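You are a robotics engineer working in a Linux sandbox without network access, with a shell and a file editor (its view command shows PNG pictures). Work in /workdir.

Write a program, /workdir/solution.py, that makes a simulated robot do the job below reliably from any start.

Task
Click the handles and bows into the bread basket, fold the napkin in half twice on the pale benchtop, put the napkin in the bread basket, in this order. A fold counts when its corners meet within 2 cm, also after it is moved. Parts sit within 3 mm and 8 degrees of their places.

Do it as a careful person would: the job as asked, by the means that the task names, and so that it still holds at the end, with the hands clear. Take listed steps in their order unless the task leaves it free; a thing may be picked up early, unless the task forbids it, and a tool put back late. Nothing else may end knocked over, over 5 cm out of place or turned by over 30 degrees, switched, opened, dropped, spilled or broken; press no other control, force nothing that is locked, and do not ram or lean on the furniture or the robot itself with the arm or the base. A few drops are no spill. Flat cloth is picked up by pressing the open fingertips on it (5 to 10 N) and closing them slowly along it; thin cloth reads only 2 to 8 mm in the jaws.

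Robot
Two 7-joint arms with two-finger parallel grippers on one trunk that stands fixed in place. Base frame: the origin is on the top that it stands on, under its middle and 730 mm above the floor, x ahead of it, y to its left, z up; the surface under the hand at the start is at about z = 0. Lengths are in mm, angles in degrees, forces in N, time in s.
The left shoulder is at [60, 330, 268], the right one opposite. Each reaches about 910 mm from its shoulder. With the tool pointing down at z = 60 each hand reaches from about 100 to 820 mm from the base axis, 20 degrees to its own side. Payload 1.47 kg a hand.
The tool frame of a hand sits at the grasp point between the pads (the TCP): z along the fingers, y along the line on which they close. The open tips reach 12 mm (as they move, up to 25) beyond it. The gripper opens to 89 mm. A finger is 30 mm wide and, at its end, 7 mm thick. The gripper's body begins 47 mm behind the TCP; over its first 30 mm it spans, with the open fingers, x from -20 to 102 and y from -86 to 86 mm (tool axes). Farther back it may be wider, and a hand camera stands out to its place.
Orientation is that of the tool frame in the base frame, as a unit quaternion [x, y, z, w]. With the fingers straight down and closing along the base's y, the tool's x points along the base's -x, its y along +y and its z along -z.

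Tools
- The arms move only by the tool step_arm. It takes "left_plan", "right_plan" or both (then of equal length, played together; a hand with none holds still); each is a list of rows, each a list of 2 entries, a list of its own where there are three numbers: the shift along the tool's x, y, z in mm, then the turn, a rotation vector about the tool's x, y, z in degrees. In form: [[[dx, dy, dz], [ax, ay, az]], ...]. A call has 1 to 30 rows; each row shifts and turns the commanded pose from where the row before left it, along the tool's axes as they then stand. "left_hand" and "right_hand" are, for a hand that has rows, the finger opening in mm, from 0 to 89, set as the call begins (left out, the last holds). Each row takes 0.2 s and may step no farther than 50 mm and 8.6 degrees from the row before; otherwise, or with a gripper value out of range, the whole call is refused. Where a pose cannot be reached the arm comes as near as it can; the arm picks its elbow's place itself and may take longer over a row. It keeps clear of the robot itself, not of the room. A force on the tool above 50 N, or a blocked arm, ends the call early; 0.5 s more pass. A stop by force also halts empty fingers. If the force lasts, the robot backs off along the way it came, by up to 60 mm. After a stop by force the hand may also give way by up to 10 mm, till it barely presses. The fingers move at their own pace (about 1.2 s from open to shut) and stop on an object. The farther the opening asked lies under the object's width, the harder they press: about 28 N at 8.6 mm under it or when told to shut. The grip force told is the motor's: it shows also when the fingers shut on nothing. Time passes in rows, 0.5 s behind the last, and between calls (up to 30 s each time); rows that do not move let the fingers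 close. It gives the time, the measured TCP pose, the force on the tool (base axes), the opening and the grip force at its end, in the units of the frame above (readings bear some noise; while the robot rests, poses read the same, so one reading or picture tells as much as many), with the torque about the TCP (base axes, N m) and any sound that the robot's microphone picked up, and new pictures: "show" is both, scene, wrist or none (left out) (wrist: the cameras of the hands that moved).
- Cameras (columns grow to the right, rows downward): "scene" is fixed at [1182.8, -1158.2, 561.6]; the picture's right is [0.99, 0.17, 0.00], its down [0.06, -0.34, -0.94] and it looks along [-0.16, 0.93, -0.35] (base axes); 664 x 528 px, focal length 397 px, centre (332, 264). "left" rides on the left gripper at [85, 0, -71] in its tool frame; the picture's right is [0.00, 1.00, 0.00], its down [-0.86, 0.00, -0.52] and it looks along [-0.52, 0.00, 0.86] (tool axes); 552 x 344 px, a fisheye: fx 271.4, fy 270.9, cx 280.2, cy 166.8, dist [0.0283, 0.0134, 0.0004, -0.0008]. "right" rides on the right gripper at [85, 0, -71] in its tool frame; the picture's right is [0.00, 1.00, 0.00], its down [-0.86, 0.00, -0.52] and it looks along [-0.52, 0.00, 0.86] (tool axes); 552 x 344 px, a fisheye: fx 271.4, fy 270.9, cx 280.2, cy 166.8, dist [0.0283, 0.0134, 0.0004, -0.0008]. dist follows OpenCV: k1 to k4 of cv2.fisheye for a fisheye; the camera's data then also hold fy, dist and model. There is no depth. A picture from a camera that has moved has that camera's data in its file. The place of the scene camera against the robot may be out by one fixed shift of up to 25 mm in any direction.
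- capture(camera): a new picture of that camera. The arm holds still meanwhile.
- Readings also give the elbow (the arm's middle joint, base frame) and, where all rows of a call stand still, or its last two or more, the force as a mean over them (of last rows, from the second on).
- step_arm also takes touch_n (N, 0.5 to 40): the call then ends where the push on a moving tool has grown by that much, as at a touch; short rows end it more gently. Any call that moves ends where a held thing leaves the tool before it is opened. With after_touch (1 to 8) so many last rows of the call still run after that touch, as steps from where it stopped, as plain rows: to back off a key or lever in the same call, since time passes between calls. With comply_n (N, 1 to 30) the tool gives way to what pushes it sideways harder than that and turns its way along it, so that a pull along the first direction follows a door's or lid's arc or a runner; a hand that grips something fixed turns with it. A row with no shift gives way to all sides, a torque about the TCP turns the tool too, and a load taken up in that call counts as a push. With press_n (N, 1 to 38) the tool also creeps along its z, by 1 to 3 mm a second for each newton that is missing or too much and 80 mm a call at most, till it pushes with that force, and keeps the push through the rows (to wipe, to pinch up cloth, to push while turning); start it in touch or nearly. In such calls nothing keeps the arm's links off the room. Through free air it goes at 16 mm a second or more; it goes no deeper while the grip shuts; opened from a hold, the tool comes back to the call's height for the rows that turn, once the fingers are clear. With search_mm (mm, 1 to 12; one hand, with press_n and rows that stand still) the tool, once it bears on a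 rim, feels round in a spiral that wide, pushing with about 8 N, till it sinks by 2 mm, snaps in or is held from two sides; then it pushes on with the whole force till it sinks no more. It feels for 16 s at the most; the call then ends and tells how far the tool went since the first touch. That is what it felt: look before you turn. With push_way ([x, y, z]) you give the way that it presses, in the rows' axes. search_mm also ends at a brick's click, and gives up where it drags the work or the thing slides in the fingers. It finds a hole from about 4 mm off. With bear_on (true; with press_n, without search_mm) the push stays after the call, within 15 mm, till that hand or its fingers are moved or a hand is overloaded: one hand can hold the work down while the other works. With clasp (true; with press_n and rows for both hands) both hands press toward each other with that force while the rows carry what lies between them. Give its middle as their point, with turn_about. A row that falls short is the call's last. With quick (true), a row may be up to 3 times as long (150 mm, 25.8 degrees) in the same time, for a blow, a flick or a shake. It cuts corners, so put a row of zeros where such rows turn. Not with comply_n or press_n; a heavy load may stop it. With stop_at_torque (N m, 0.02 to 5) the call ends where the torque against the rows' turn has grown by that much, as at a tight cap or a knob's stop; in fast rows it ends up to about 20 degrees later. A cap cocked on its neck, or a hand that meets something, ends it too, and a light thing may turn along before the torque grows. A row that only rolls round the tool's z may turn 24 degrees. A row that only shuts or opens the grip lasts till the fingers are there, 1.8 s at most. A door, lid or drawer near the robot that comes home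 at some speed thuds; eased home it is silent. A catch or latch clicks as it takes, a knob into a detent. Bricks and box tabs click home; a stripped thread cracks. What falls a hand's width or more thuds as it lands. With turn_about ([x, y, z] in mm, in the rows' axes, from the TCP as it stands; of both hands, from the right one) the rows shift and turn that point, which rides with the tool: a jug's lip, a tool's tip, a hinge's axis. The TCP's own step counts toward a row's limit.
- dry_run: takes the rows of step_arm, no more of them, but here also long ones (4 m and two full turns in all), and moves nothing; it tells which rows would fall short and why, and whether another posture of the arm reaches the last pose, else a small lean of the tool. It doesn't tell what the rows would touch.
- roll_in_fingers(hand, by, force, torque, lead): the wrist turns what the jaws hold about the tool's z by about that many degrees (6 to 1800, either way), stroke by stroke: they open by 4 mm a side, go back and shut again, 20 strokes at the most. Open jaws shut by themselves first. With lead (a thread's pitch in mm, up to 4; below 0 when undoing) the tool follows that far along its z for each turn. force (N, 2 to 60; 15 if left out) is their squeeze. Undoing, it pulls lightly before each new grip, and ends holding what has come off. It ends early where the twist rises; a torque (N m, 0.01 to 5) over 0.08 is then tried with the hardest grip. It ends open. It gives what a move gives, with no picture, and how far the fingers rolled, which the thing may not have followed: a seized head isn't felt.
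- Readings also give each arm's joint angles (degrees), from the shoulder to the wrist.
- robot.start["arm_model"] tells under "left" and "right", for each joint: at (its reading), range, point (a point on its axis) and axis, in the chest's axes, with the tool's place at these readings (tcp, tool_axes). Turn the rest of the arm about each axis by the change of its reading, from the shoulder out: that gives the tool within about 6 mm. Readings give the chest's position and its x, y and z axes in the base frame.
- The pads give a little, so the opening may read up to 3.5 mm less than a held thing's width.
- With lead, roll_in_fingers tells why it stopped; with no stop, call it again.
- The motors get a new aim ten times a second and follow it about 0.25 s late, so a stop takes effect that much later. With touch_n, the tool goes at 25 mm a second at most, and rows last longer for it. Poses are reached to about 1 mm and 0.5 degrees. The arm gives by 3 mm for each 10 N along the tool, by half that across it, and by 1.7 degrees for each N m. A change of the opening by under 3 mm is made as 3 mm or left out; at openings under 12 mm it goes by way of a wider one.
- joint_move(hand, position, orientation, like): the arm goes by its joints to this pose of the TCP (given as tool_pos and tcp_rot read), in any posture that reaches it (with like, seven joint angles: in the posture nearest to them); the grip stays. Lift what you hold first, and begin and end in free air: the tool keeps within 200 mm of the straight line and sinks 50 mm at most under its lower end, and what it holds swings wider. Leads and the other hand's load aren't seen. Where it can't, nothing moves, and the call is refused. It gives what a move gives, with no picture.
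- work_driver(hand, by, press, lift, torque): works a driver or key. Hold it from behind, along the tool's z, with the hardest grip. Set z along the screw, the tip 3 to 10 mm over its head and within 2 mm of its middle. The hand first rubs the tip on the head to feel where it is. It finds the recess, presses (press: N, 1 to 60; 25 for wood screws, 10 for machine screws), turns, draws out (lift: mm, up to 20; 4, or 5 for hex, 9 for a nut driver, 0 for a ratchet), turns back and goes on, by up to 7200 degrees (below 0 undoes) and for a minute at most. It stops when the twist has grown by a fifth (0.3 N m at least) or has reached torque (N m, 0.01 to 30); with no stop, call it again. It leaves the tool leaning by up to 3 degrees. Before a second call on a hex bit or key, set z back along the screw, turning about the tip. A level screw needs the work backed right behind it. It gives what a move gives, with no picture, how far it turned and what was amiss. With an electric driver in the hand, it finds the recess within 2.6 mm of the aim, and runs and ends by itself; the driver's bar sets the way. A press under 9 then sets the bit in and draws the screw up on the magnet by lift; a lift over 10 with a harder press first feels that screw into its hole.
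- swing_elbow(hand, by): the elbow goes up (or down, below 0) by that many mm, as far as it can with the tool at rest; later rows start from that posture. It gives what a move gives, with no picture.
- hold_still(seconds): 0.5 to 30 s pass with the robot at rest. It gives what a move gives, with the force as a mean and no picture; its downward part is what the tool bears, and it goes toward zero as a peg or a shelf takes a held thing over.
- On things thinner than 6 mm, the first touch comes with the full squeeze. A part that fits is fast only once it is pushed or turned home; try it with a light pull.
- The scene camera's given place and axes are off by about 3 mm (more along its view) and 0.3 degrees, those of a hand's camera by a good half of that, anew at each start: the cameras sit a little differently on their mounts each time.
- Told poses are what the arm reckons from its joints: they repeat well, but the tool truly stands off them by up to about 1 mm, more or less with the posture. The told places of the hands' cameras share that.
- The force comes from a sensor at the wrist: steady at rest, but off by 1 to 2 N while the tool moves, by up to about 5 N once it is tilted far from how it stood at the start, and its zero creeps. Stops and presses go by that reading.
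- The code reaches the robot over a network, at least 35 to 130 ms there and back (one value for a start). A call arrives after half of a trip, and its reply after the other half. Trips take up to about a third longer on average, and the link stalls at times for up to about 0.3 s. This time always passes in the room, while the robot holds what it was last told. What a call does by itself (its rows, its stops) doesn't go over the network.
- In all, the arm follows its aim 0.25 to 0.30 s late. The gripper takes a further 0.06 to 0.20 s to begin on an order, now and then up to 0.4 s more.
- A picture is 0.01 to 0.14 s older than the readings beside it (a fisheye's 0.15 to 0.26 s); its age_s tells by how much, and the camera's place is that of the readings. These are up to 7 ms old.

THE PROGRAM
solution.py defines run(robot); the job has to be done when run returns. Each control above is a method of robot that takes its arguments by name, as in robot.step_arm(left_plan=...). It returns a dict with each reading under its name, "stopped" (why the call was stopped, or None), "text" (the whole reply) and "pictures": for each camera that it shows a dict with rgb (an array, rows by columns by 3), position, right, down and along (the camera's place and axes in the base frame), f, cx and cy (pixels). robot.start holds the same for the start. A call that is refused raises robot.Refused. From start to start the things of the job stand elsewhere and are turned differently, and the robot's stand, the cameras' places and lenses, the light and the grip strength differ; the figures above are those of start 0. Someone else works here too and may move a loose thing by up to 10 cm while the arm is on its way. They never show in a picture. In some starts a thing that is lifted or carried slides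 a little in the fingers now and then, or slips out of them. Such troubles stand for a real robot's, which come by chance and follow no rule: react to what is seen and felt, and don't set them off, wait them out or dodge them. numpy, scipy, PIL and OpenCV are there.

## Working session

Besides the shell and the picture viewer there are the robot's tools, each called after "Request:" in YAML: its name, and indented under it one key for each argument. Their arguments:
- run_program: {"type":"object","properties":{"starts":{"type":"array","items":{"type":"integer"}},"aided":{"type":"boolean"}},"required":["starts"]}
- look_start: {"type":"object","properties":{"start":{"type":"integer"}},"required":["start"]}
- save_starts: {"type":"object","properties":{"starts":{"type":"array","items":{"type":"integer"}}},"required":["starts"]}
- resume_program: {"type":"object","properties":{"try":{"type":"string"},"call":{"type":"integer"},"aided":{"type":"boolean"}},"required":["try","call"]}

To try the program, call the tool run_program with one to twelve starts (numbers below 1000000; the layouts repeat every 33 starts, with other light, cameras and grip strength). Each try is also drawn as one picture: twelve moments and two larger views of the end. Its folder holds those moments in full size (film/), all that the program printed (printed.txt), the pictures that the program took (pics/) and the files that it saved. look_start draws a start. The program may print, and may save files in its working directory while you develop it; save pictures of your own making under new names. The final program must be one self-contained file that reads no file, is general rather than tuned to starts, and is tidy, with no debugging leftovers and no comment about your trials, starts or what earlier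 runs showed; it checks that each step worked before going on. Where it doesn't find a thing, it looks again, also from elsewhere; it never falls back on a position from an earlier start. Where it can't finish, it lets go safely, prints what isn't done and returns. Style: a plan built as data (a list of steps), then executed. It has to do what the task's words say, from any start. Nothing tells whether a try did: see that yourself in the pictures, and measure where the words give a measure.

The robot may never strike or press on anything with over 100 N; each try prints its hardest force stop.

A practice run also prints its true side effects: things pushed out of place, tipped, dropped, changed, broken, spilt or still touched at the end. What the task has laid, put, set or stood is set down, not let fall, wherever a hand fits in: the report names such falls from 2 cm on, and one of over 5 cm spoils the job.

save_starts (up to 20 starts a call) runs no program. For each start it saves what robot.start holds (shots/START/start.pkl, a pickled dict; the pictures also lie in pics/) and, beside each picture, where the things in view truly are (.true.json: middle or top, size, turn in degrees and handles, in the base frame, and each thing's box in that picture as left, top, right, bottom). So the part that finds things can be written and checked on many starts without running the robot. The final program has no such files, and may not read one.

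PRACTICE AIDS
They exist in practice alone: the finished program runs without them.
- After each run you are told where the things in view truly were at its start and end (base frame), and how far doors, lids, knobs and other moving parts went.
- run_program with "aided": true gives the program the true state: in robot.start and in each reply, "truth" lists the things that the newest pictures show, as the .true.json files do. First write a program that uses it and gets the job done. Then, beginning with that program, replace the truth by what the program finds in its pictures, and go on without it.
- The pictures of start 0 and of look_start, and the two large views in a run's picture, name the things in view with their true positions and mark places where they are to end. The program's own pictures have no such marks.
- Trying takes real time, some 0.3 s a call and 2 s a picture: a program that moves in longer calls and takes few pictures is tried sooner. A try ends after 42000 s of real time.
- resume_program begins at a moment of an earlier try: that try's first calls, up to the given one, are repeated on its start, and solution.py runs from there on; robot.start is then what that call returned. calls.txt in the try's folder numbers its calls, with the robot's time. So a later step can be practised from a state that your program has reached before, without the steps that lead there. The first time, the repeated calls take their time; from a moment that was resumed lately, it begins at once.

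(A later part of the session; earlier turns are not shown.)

```bash
cd /workdir && cat mk.sh && wc -l src/* && cat src/k_parts.py
```

```text
#!/bin/bash
# dev build: /tmp/dev_solution.py = flat (for mocks); solution.py = real program + dev code that runs only when aided/resumed (or FORCE=1)
cd /workdir; cat src/[a-y]_*.py "$@" > solution.py; python3 -m py_compile solution.py
python3 dev/undef.py | grep -v -E "UNDEFINED N_|DUPLICATE (BENCH_EDGES|LOOP)|SHADOWED"; cp solution.py /tmp/dev_solution.py
python3 - "$@" <<'P'
import sys,glob,os
real=''.join(open(f).read() for f in sorted(glob.glob('src/*.py')))
dev=''.join(open(f).read() for f in sys.argv[1:])
if dev: real+=f'''

DEV={dev!r}
plain_run=run
def run(robot):
    if {not os.environ.get("FORCE")} and "truth" not in robot.start and robot.start.get("t",1)<0.5: return plain_run(robot)
    exec(compile(DEV,"dev","exec"),globals()); return globals()["run"](robot)
'''
open('solution.py','w').write(real)
P
python3 -m py_compile solution.py
    15 src/a_head.py
   113 src/b_geom.py
   444 src/c_arm.py
   106 src/d_view.py
   176 src/e_napsee.py
    86 src/f_things.py
   204 src/g_bow.py
   249 src/h_scene.py
   501 src/k_parts.py
   653 src/m_napkin.py
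    46 src/x_steps.py
     8 src/z_run.py
  2601 total
# ---------------------------------------------------------------- handling the handles and bows

MOST_LEAN = 63            # of the hand
MOST_SKEW = 4.5           # of a bow against the rim
RIM_OPENING = 36          # with which the fingers come down astride the rim
SIDE_GRIP = Pose(np.array([0, 18, 12]), pointing(-90, 40))      # the hand, in the frame of a part that it takes up from its side
TIP_FACE = np.array([(x, y, tip_depth(0)) for x in range(-15, 16) for y in range(-7, 8)])      # of the shut fingers
SPOTS = np.mgrid[-14:14.1:0.5, -10:10.1:0.5].reshape(2, -1).T   # where holes may be, along and across the rim, against their seen place


def lying(kind, p, yaw, roll):
    """The pose of a part that lies on the bench."""
    R = turn([0, 0, yaw]) @ turn([roll, 0, 0])
    return Pose(at_height(p, 1.5 - (kind.shape @ R[2]).min()), R)


def both_ways(pose):
    """A part's pose and the one that looks the same."""
    return [pose, turned(pose, [0, 0, 180])]


def sinkage(grip, pose):
    """How much too low the hand is at a pose to keep off the bench, open or shut on a part."""
    points = np.vstack([hand_points(grip.opening), hand_points(grip.width)])
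    return (np.where(points[:, 2] > 0, 0.5, 10) - pose.to_base(points)[:, 2]).max()


def awkwardness(grip, pose, boxes, spare=1.2):
    """The cost of the hand's lean at a pose; endless where it has no room to spare, open or shut on a part."""
    lean = tilt(-pose.R[:, 2])
    if lean > MOST_LEAN or sinkage(grip, pose) > 0 or min(room(pose, opening, boxes) for opening in (grip.opening, grip.width)) < spare:
        return np.inf
    return (lean / 35) ** 2


def put_pose(grip, held, target, boxes, spare=1.2):
    """The cost and the pose with which a hand brings a part to a target, or as close above it as the bench lets it."""
    pose = target.carrying(held.inverse())
    drop = max(0, sinkage(grip, pose) + 0.1)
    pose = pose.shifted(drop * UP)
    return (drop / 5) ** 2 + awkwardness(grip, pose, boxes, spare) if drop < 14 else np.inf, pose


def grip_poses(grip, part):
    """The poses in which a hand can close on a part, with costs that rise as less of it lies squarely on the pads."""
    frames = [(part.R @ R, cost) for R, cost in grip.turns]
    first = frames[0][0]
    line = first[:, 0]
    askew = [(at_height(line, 0), FIRM)] + [(turn([0, 0, angle]) @ line, FIRM + 2) for angle in (20, -20)]
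    frames += [(bending(line, other) @ first, cost) for other, cost in askew if len(grip.turns) == 1 and unit(other) @ line < 0.99]
    tips = hand_points(grip.width)[:30]
    for (frame, more), flip, roll in itertools.product(frames, (0, 180), range(-grip.most_roll, grip.most_roll + 1, 10)):
        R = frame @ turn([0, 0, flip]) @ turn([roll, 0, 0]) @ pointing(90)
        across, _, along = (grip.face @ part.R.T @ R).T
        for aside, back in grip.holds if tilt(-R[:, 2]) < MOST_LEAN else ():
            share = np.mean((np.abs(across + aside) < 14) & (along < back - 1))
            pose = Pose(part.to_base(grip.point) - R @ [aside, 0, tip_depth(grip.width) - back], R)
            if share > 0.25 and part.to_own(pose.to_base(tips))[:, 2].max() < grip.under:
                yield more + 2 / share - 2 + (aside / 13) ** 4, pose


class PartsWork:
    """Takes the handles and bows to their seats and clicks them in."""

    def __init__(self, scene):
        self.scene, self.rig = scene, scene.rig
        self.arm = self.kind = self.grip = None      # the hand that holds a part, and how
        self.held = None                             # the part's pose in its tool frame
        self.firm = False                            # whether that grip is meant for the seat
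        self.laid = []                               # where a part was last let go
        self.standing = []                           # the pose of a handle that stands loosely at its seat
        self.failed = []                             # the arms and poses with which a move went wrong or was in vain
        self.misses = 0                              # of handles in the rack
        self.slants = []                             # of the present part against the fingers, each time that it was laid down again

    # ---- planning

    def strain(self, arm, pose, back=UP):
        """The cost of coming up to a pose; it is higher where that has gone wrong before."""
        start = pose.shifted(20 * back)
        failures = sum(one is arm and norm(other.p - pose.p) < 20 and norm(turn_of(other.R.T @ pose.R)) < 15 for one, other in self.failed)
        return arm.strain(start.lifted_to(LOW_TRAVEL_Z), start, pose) + 4 * failures if failures < 2 else np.inf

    def ways(self, grip, part, seat):
        """The costs of taking a part to its seat, or to some place on the bench; with the hand's poses on the way."""
        seated = [(0, target, self.rig.boxes) for target in both_ways(self.scene.basket.carrying(seat.place))]
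        laid = [(8 + cost, target, ()) for roll, cost in seat.kind.rests.items() for target in both_ways(lying(seat.kind, part.p, 0, roll))]
        best = {}
        for cost, pose in cheapest(grip_poses(grip, part)):
            held = pose.inverse().carrying(part)
            lean = awkwardness(grip, pose, self.rig.boxes) + sum(6 * (abs(slant - tilt(held.R[:, 2])) < 6) for slant in self.slants)
            for more, target, boxes in seated * int(cost < FIRM) + laid if np.isfinite(lean) else ():
                key = pose.R.tobytes(), target.R.tobytes(), bool(boxes)
                if tilt(-target.R @ held.R[2]) < MOST_LEAN and cost + lean + more < best.get(key, [np.inf])[0]:
                    putting, put = put_pose(grip, held, target, boxes)
                    option = cost + lean + more + putting, [pose, put] if boxes else [pose]
                    best[key] = min(best.get(key, option), option, key=lambda option: option[0])
        return best.values()

    def plan(self, part, seat):
        """The cost of the next move of a part, and how it is held, by which arm and at which poses."""
        def with_arms(poses):
            return [(sum(map(self.strain, (arm, arm), poses, (-poses[0].R[:, 2], UP))), (arm, poses)) for arm in self.rig.arms]

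        self.scene.mark(without=part)
        for more, grip in zip(itertools.count(0, 50), seat.kind.grips):
            for cost, (arm, poses) in best_first(self.ways(grip, part, seat), with_arms):
                return cost + more, grip, arm, poses
        return np.inf, None, None, None

    def put_pose(self, target):
        """The cost and the pose with which the hand brings the held part to a target."""
        rough = [put_pose(self.grip, self.held, pose, self.rig.boxes, spare=0.2) for pose in both_ways(target)]
        return next(best_first(rough, lambda pose: [(self.strain(self.arm, pose), pose)]), (np.inf, None))

    def seat_pose(self, seat):
        return self.put_pose(self.scene.basket.carrying(seat.place).shifted(2 * UP))[1] if self.firm else None

    def fingertip_poses(self, p, yaw):
        """The arms and poses with which the lowest part of the shut fingertips can be set on a point, the handiest first."""
        options = []
        for arm, quarter in itertools.product(self.rig.arms, range(4)):
            R = arm.easiest(p + 25 * UP, yaw + 90 * quarter).R
            pose = Pose(p - np.average(TIP_FACE @ R.T, 0, np.exp(-2 * TIP_FACE @ R[2])), R)
            if room(pose, 0, self.rig.boxes) > 3:
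                options.append((self.strain(arm, pose) + tilt(-R[:, 2]) / 3, arm, pose))
        return [option for _, *option in cheapest(options)]

    def free_spots(self, *arms):
        """A few free places on the bench, well in from its edges, that suit some arms."""
        own = np.array([(u, depth, 0) for u in range(-440, 441, 40) for depth in range(130, 380, 40)])
        spots = self.rig.bench.to_base(own)
        free = np.min([box.distance(spots) for box in self.rig.boxes], 0)
        costs = sum((apart(spots, arm.base) / 100 - 4.7) ** 2 for arm in arms)
        costs += sum(np.maximum(0, 380 - apart(spots, arm.base)) / 30 for arm in self.rig.arms) ** 2
        costs += (np.maximum(0, 130 - free) / 30) ** 2 + (np.maximum(0, 220 - own[:, 1]) / 50) ** 2
        chosen = []
        for spot in spots[np.argsort(costs + 1000 * (free < 55))]:
            if len(chosen) < 4 and all(apart(spot, other) > 90 for other in chosen):
                chosen.append(spot)
        return chosen

    def stages(self, seat):
        """Yields places, with the hand's poses, at which to lay the held part so that it can best go on to its seat."""
        kind, goals = seat.kind, both_ways(self.scene.basket.carrying(seat.place))
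        taker = min(self.rig.arms, key=lambda arm: min(self.strain(arm, goal.carrying(SIDE_GRIP)) for goal in goals))

        def with_rests(place):
            return [(more + cost, (place[0], pose)) for roll, more in kind.rests.items()
                    for cost, pose in [self.put_pose(lying(kind, *place, roll))]]

        places = itertools.product(self.free_spots(self.arm, taker), range(0, 360, 30))
        rough = [(min(30, self.strain(taker, pose) + awkwardness(BY_LOOPS, pose, self.rig.boxes)), place)
                 for place in places for pose in [lying(kind, *place, 90).carrying(SIDE_GRIP).shifted(12 * UP)]]
        return (option for _, option in best_first(rough, with_rests))

    # ---- moves

    def approach(self, arm, pose, back, beyond=0, **options):
        """Comes up to a pose against the way of back, feeling its way; gives how far short it stopped."""
        rig = self.rig
        start = pose.shifted(20 * back)
        if not rig.try_travel(arm, start, pose):
            self.failed += [(arm, pose)] * 2
            raise Setback(f"the {arm.name} arm can't get there")
        rig.reach(arm, start.lifted_to(max(start.p[2] + 10, 115)), **options)
        if not rig.glide(arm, start, stride=5, touch_n=6):
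            rig.reach(arm, start)
            rig.glide(arm, pose.shifted(-beyond * back), stride=3, touch_n=3)
        return (arm.pose.p - pose.p) @ back

    def take(self, parts, seat, wider=0):
        """Takes up the part that is easiest to get at, and gives its pose."""
        rig, kind = self.rig, seat.kind
        plans = cheapest((*self.plan(part, seat), part) for part in parts)
        if not parts:
            raise Setback(f"the {kind.name} is not where it was")
        if not plans:
            self.draw_free(parts[0], kind)
            raise Setback(f"no hand gets at the {kind.name}")
        _, grip, arm, (pose, *onward), part = plans[0]
        self.failed.append((arm, pose))
        if self.approach(arm, pose, -pose.R[:, 2], opening=grip.opening + wider) > 4:
            raise Setback(f"the fingers met something on their way to the {kind.name}")
        in_rim = kind is HANDLE and part.p[2] > RIM_Z - 10 and tilt(part.R[:, 2]) < 25
        unladen = in_rim and rig.load(arm)
        rig.wait(arm, 1, opening=0)
        self.arm, self.kind, self.grip, self.held, self.firm = arm, kind, grip, arm.pose.inverse().carrying(part), bool(onward)
        if not self.holds():
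            self.release()
            raise Setback(f"the fingers missed the {kind.name}")
        if in_rim:
            self.work_loose(part, unladen)
        self.failed.pop()
        arm.hang = 50 * (kind is HANDLE)
        rig.glide(arm, arm.pose.shifted(20 * UP), stride=5)
        rig.rise(arm)
        return part

    def work_loose(self, handle, unladen):
        """Draws a handle out of the rim. A peg that jams takes the basket along, so it is waggled till it weighs nothing."""
        rig, arm, start = self.rig, self.arm, self.arm.pose
        for angle, axis in ((3, UP), (4, handle.R[:, 0]), (8, UP), (4, handle.R[:, 1])):
            rig.glide(arm, *(Pose(start.p, turn(share * angle * axis) @ start.R) for share in (1, -1, 0.5, -0.5, 0)), swing=2)
            rig.glide(arm, start.shifted(16 * UP), stride=4)
            if rig.load(arm) < unladen + 0.6:
                return
            rig.glide(arm, start, stride=3, touch_n=6)
        self.laid = [handle.p]
        self.release()
        raise Setback("the handle jams in the rim")

    def draw_free(self, part, kind):
        """Draws a part that lies too close to something into the open, under the shut fingertips."""
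        rig, top = self.rig, part.to_base(kind.grips[0].point) + 8 * UP
        walls = [box for box in rig.boxes if box.pose.p[2] + box.half[2] > part.p[2]]

        def freedom(shift):
            way_there = top + np.outer((0.3, 0.6, 1), shift)
            return np.min([box.distance(way_there) for box in walls], 0).clip(None, 70).sum() - apart(top + shift, goal) / 3

        for arm, pose in self.fingertip_poses(top, self.scene.yaw)[:1] if top[2] < RIM_Z else ():
            goal = self.free_spots(arm)[0]
            shift = max((45 * way(yaw) for yaw in range(0, 360, 15)), key=freedom)
            if self.approach(arm, pose, UP, beyond=12, opening=0) < 15:
                rig.glide(arm, arm.pose.shifted(shift), stride=3, press_n=4)
                self.laid = [part.p + shift / 2]
            rig.rise(arm)

    def holds(self):
        return self.arm is not None and 0.7 * self.grip.width < self.arm.opening < self.grip.width + 5

    def check_held(self):
        if not self.holds():
            self.rig.losses.append(at_height(self.arm.pose.p, 0))
            raise Setback(f"the {self.kind.name} has slipped")

    def check_steady(self):
        self.check_held()
        angle = self.grip is BY_FOOT and swing_of(self.rig.see(self.arm), self.arm.pose.carrying(self.held))
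        if angle:
            self.held = swung(self.held, angle)
            raise Setback("the handle has swung in the fingers")

    def measure(self):
        """Looks whether a bow has slid in the fingers; what the camera can tell is the part across its line of sight."""
        self.check_held()
        if self.grip is BY_LOOPS:
            tool, view = self.arm.pose, self.rig.see(self.arm)
            bow = tool.carrying(Pose(self.held.p * [1, 0, 1], self.held.R))
            sight = unit(bow.p - view.eye.p)
            shifts = np.array([0.7 * sight, tool.R[:, 1], 4 * np.cross(sight, tool.R[:, 1])])
            bow, match = fit_bow([BowSight(view, bow.p, self.arm.opening)], bow, shifts, (2, 2, 2), 300, trust=6)
            self.held = tool.inverse().carrying(bow)
            self.firm &= match > 170

    def release(self):
        arm, opening, rig = self.arm, self.grip.opening, self.rig
        for _ in range(3):
            rig.wait(arm, 2, opening=opening)
            if arm.opening > opening - 4:
                break
        self.arm, arm.hang = None, 0
        rig.glide(arm, arm.pose.shifted(-25 * arm.pose.R[:, 2]), stride=8)
        rig.rise(arm)

    def lay(self, stages=()):
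        """Sets what the hand holds down at the first of some places that it gets to, or else anyhow.

        A handle that hangs on the shut fingers is brought down aslant, so that it comes to lie."""
        arm = self.arm
        anyhow = ((spot, turned(arm.easiest(spot + (34 + arm.hang) * UP, heading(spot - arm.base)), [-14, 0, 0])) for spot in self.free_spots(arm))
        for place, pose in itertools.chain(itertools.islice(stages, 4), anyhow):
            with contextlib.suppress(Setback):
                self.approach(arm, pose, UP + 0.7 * at_height(pose.R[:, 1], 0) * (arm.opening <= 2), beyond=4 + arm.hang)
                break
        else:
            raise Setback(f"there is no place to set the {self.kind.name} down")
        self.laid = [place] if arm.opening > 2 else []
        self.rig.losses += [place] * (arm.opening <= 2)
        self.failed.append((arm, pose))
        self.release()

    def insert(self, seat):
        """Brings the held part over its seat as that stands now, and feels its pegs into the holes."""
        arm, pose = self.arm, self.seat_pose(seat)
        if pose is not None:
            self.scene.find_seat(seat, arm, heading(pose.R[:, 1]) - 90)
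            self.measure()
            pose = self.seat_pose(seat)
        if pose is None:
            raise Setback(f"the {arm.name} hand can't bring the {seat.name} to its seat")
        self.failed.append((arm, pose))
        self.rig.snapped = False
        self.feel_in(pose, seat)
        self.failed.pop()

    def feel_in(self, pose, seat):
        """Dabs the pegs on the rim where the holes are likeliest, till they sink in. Close to its hole, a peg's point dips a little."""
        rig, arm, axes = self.rig, self.arm, (self.scene.basket.R @ seat.place.R).T[:2]

        def dab(spot):
            rim = max(heights[-5:])
            hover = max(rim + 2.5, pose.p[2] + PEG_LENGTH)
            rig.glide(arm, arm.pose.lifted_to(hover), pose.shifted(spot @ axes).lifted_to(hover), stride=10)
            rig.glide(arm, arm.pose.lifted_to(rim - 7), stride=2, touch_n=4)
            self.check_steady()
            if rim - arm.pose.p[2] < 5:
                heights.append(arm.pose.p[2])
            return axes @ (arm.pose.p - pose.p), max(0, rim - arm.pose.p[2])

        self.approach(arm, pose.shifted(6 * axes[0]), UP, beyond=6)      # beside the holes, to feel how high the rim is
        self.check_steady()
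        heights, borne = [arm.pose.p[2]], [0]                            # borne: how far across it the rim has been felt
        odds = (1 + norm(2 * SPOTS / seat.kind.doubt) ** 2) ** -2
        for _ in range(seat.kind.dabs if -4 < heights[0] - pose.p[2] < 17 else 0):
            spot = SPOTS[odds.argmax()]
            at, dip = dab(spot)
            off = norm(SPOTS - at)
            if rig.snapped or dip >= 5 and min(borne) - 1.5 < at[1] < max(borne) + 1.5:
                return
            if dip < 5:
                odds *= 0.05 + np.exp(-(dip - 1.6 * np.maximum(0, 1.9 - off)) ** 2 / 0.7)
                odds *= 1 - 0.7 * (np.minimum(off, norm(SPOTS - spot)) < 0.7)
                borne += [at[1]] * int(dip < 0.7)
            elif dab(at + [5, 0])[1] < 3:
                odds *= 0.002 + np.exp(-off ** 2)
                borne.append(at[1])
            else:                                                        # past the rim's edge
                odds *= 0.002 + (np.sign(at[1]) * (at[1] - SPOTS[:, 1]) > 7)
        self.firm = False
        raise Setback(f"the {seat.name} does not go into its holes")

    def press(self, arm, *pushes):
        """Pushes down till something clicks, giving way sideways so that it can't jam, and eases off again."""
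        rig, down, height = self.rig, (-UP @ arm.pose.R).tolist(), arm.pose.p[2]
        for push in pushes:
            if not rig.snapped and arm.pose.p[2] > height - 10:
                rig.wait(arm, 10, press_n=push, comply_n=2, push_way=down)
        rig.wait(arm, 5, press_n=2, comply_n=1, push_way=down)

    def straighten(self, bow):
        """Shuts the fingers on the sides of a bow that stands in its hole, which turns it into line; tells whether a hand could."""
        self.scene.mark(without=bow)
        options = cheapest((awkwardness(BY_SIDES, pose, self.rig.boxes) + self.strain(arm, pose), arm, pose)
                           for cost, pose in grip_poses(BY_SIDES, bow) if cost < FIRM for arm in self.rig.arms)
        for _, arm, pose in options[:1]:
            if self.approach(arm, pose, -pose.R[:, 2], opening=BY_SIDES.opening) < 4:
                self.rig.wait(arm, 3, opening=BY_SIDES.width - 4)
            self.arm, self.grip = arm, BY_SIDES
            self.release()
        return bool(options)

    def line_up(self, seat):
        """Makes sure that a bow stands straight in its hole, for once clicked it can't be turned; else it counts as loose."""
        scene = self.scene
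        for allowed in (2, MOST_SKEW, MOST_SKEW):
            scene.find_basket()
            part = scene.basket.carrying(seat.place)
            skew = min((abs(wrap(heading(bow.R[:, 0]) - heading(part.R[:, 0]), 180)) for bow in scene.look_at_bows(part.p, 200)
                        if norm(bow.p - part.p) < 6 and tilt(bow.R[:, 2]) < 25), default=90)
            if skew < allowed or skew > 35 or not self.straighten(part):
                break
        if skew >= MOST_SKEW:
            scene.filled.remove(seat)
            self.laid = [part.p]
            raise Setback(f"the {seat.name} does not stand in line")

    def press_home(self, seat):
        """Presses on a part that stands loosely in its seat, with the shut fingertips."""
        scene, rig = self.scene, self.rig
        if seat.kind is TWINE_BOW:
            self.line_up(seat)
        else:
            scene.find_basket()
        part = scene.basket.carrying(seat.place)
        scene.mark(without=part)
        for arm, pose in self.fingertip_poses(part.p + seat.kind.shape[:, 2].max() * UP, heading(part.R[:, 0]))[:1]:
            short = self.approach(arm, pose, UP, beyond=6, opening=0)
            if -4 < short < (2.5 if seat.kind is HANDLE else 8):
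                self.press(arm, 22, 38, 38)
            rig.rise(arm)
        if seat.kind is HANDLE and not rig.snapped:
            scene.filled.remove(seat)
            self.leave_standing(part)

    def leave_standing(self, handle):
        self.laid, self.standing = [handle.p], [handle]

    # ---- steps

    def fetch_handle(self, seat):
        scene = self.scene
        if self.standing:
            self.take([self.standing.pop()], seat, wider=40)
            self.laid = []
            return
        if not self.laid:
            scene.find_racked(arms=[self.plan(scene.board.carrying((scene.racked or RACK)[0]), seat)[2] or self.rig.arms[0]])
        if scene.racked and not self.laid:
            try:
                self.take([scene.board.carrying(scene.racked[0])], seat)
            except Setback:
                self.misses += 1
                if self.misses % 3 == 0:      # what hides its holes is no standing handle
                    scene.rack = [place for place in scene.rack if place is not scene.racked[0]]
                raise
            scene.racked.pop(0)
        else:
            places, racked, self.laid = self.laid + self.rig.losses[:3], scene.racked, []
            scene.racked = list(scene.rack)      # unless it is found elsewhere
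            handle = scene.find_fallen_handle(*places)
            scene.racked = racked
            handle = self.take(both_ways(handle), seat)
            self.firm &= lies_flat(handle)      # only then is it seen well enough
            self.rig.losses.clear()

    def fetch_bow(self, seat):
        scene = self.scene
        if not self.laid:
            scene.find_bows(*self.rig.losses[:3])
            self.laid = [min(scene.bows, key=lambda bow: self.plan(bow, seat)[0]).p]
        near = [bow for bow in scene.look_at_bows(self.laid.pop(), 200) if any(bow is loose for loose in scene.bows)]
        bow = self.take(near, seat)
        scene.bows = [other for other in scene.bows if other is not bow]

    def set_in(self, seat):
        """A part is set down and taken anew till it is held in a grip in which it can go into its seat."""
        for _ in range(5):
            if not self.holds():
                (self.fetch_handle if seat.kind is HANDLE else self.fetch_bow)(seat)
                self.scene.mark()
                self.measure()
            if self.seat_pose(seat) is not None:
                break
            self.slants.append(tilt(self.held.R[:, 2]))
            self.lay(self.stages(seat))
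        else:
            raise Setback(f"no grip is found for the {seat.name}")
        self.insert(seat)
        self.slants = []
        if self.grip is BY_TOP:
            self.press(self.arm, 25)
        self.release()
        self.scene.filled.append(seat)

    def click_in(self, seat):
        if self.scene.basket_is_astray and self.arm is None and not self.laid:
            with contextlib.suppress(Setback):
                self.draw_basket_home()
        if seat not in self.scene.filled:
            self.set_in(seat)
        if not self.rig.snapped:
            self.press_home(seat)
        self.scene.mark()

    def check_clicked(self, seat):
        if not self.rig.snapped:
            raise Setback(f"the {seat.name} has not clicked")

    def draw_basket_home(self):
        """Takes the basket by its rim and draws it back to where it first stood, if it has been shifted."""
        scene, rig = self.scene, self.rig
        scene.find_basket()
        grips = [level([0, 0, 0], yaw).carrying(Pose(np.array([x, -RIM, RIM_Z + 8]), pointing(flip, lean)))
                 for yaw, x, flip, lean in itertools.product((0, 90, 270), (0, 85, -85), (0, 180), (0, 20, -20)) if scene.basket_is_astray]
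        paths = [(scene.basket.carrying(grip), scene.home.carrying(grip)) for grip in grips]
        options = cheapest((self.strain(arm, start) + arm.strain(start, end, end.lifted_to(LOW_TRAVEL_Z)) + tilt(-start.R[:, 2]) / 10, arm, start, end)
                           for start, end in paths if room(start, RIM_OPENING, rig.boxes) > 3 for arm in rig.arms)
        for _, arm, start, end in options[:1]:
            self.failed.append((arm, start))
            if self.approach(arm, start, UP, opening=RIM_OPENING) < 4:
                rig.wait(arm, 1, opening=0)
                rig.glide(arm, end, stride=6, swing=2, touch_n=20)
                rig.wait(arm, 2, opening=RIM_OPENING)
                scene.basket = arm.pose.carrying(start.inverse()).carrying(scene.basket)
            rig.rise(arm)
            scene.find_basket()

    def check_room(self):
        scene = self.scene
        if apart(scene.basket.p, scene.board.p) < apart(scene.home.p, scene.board.p) - 60:
            raise Setback("the basket still stands in the way")

    def let_go(self):
        """Sets down whatever is between the fingers, and takes the hands up."""
        if self.arm is not None and (self.arm.opening > 2 or self.kind is HANDLE):      # a handle may hang on a finger
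            self.lay()
        self.arm = None
        for arm in self.rig.arms:
            arm.hang = 0
            self.rig.rise(arm)

    def recover(self):
        """Goes on with a part that is still held well; else frees the hand and notes where the part went."""
        if self.holds():
            self.rig.rise(self.arm)
        else:
            self.let_go()
```

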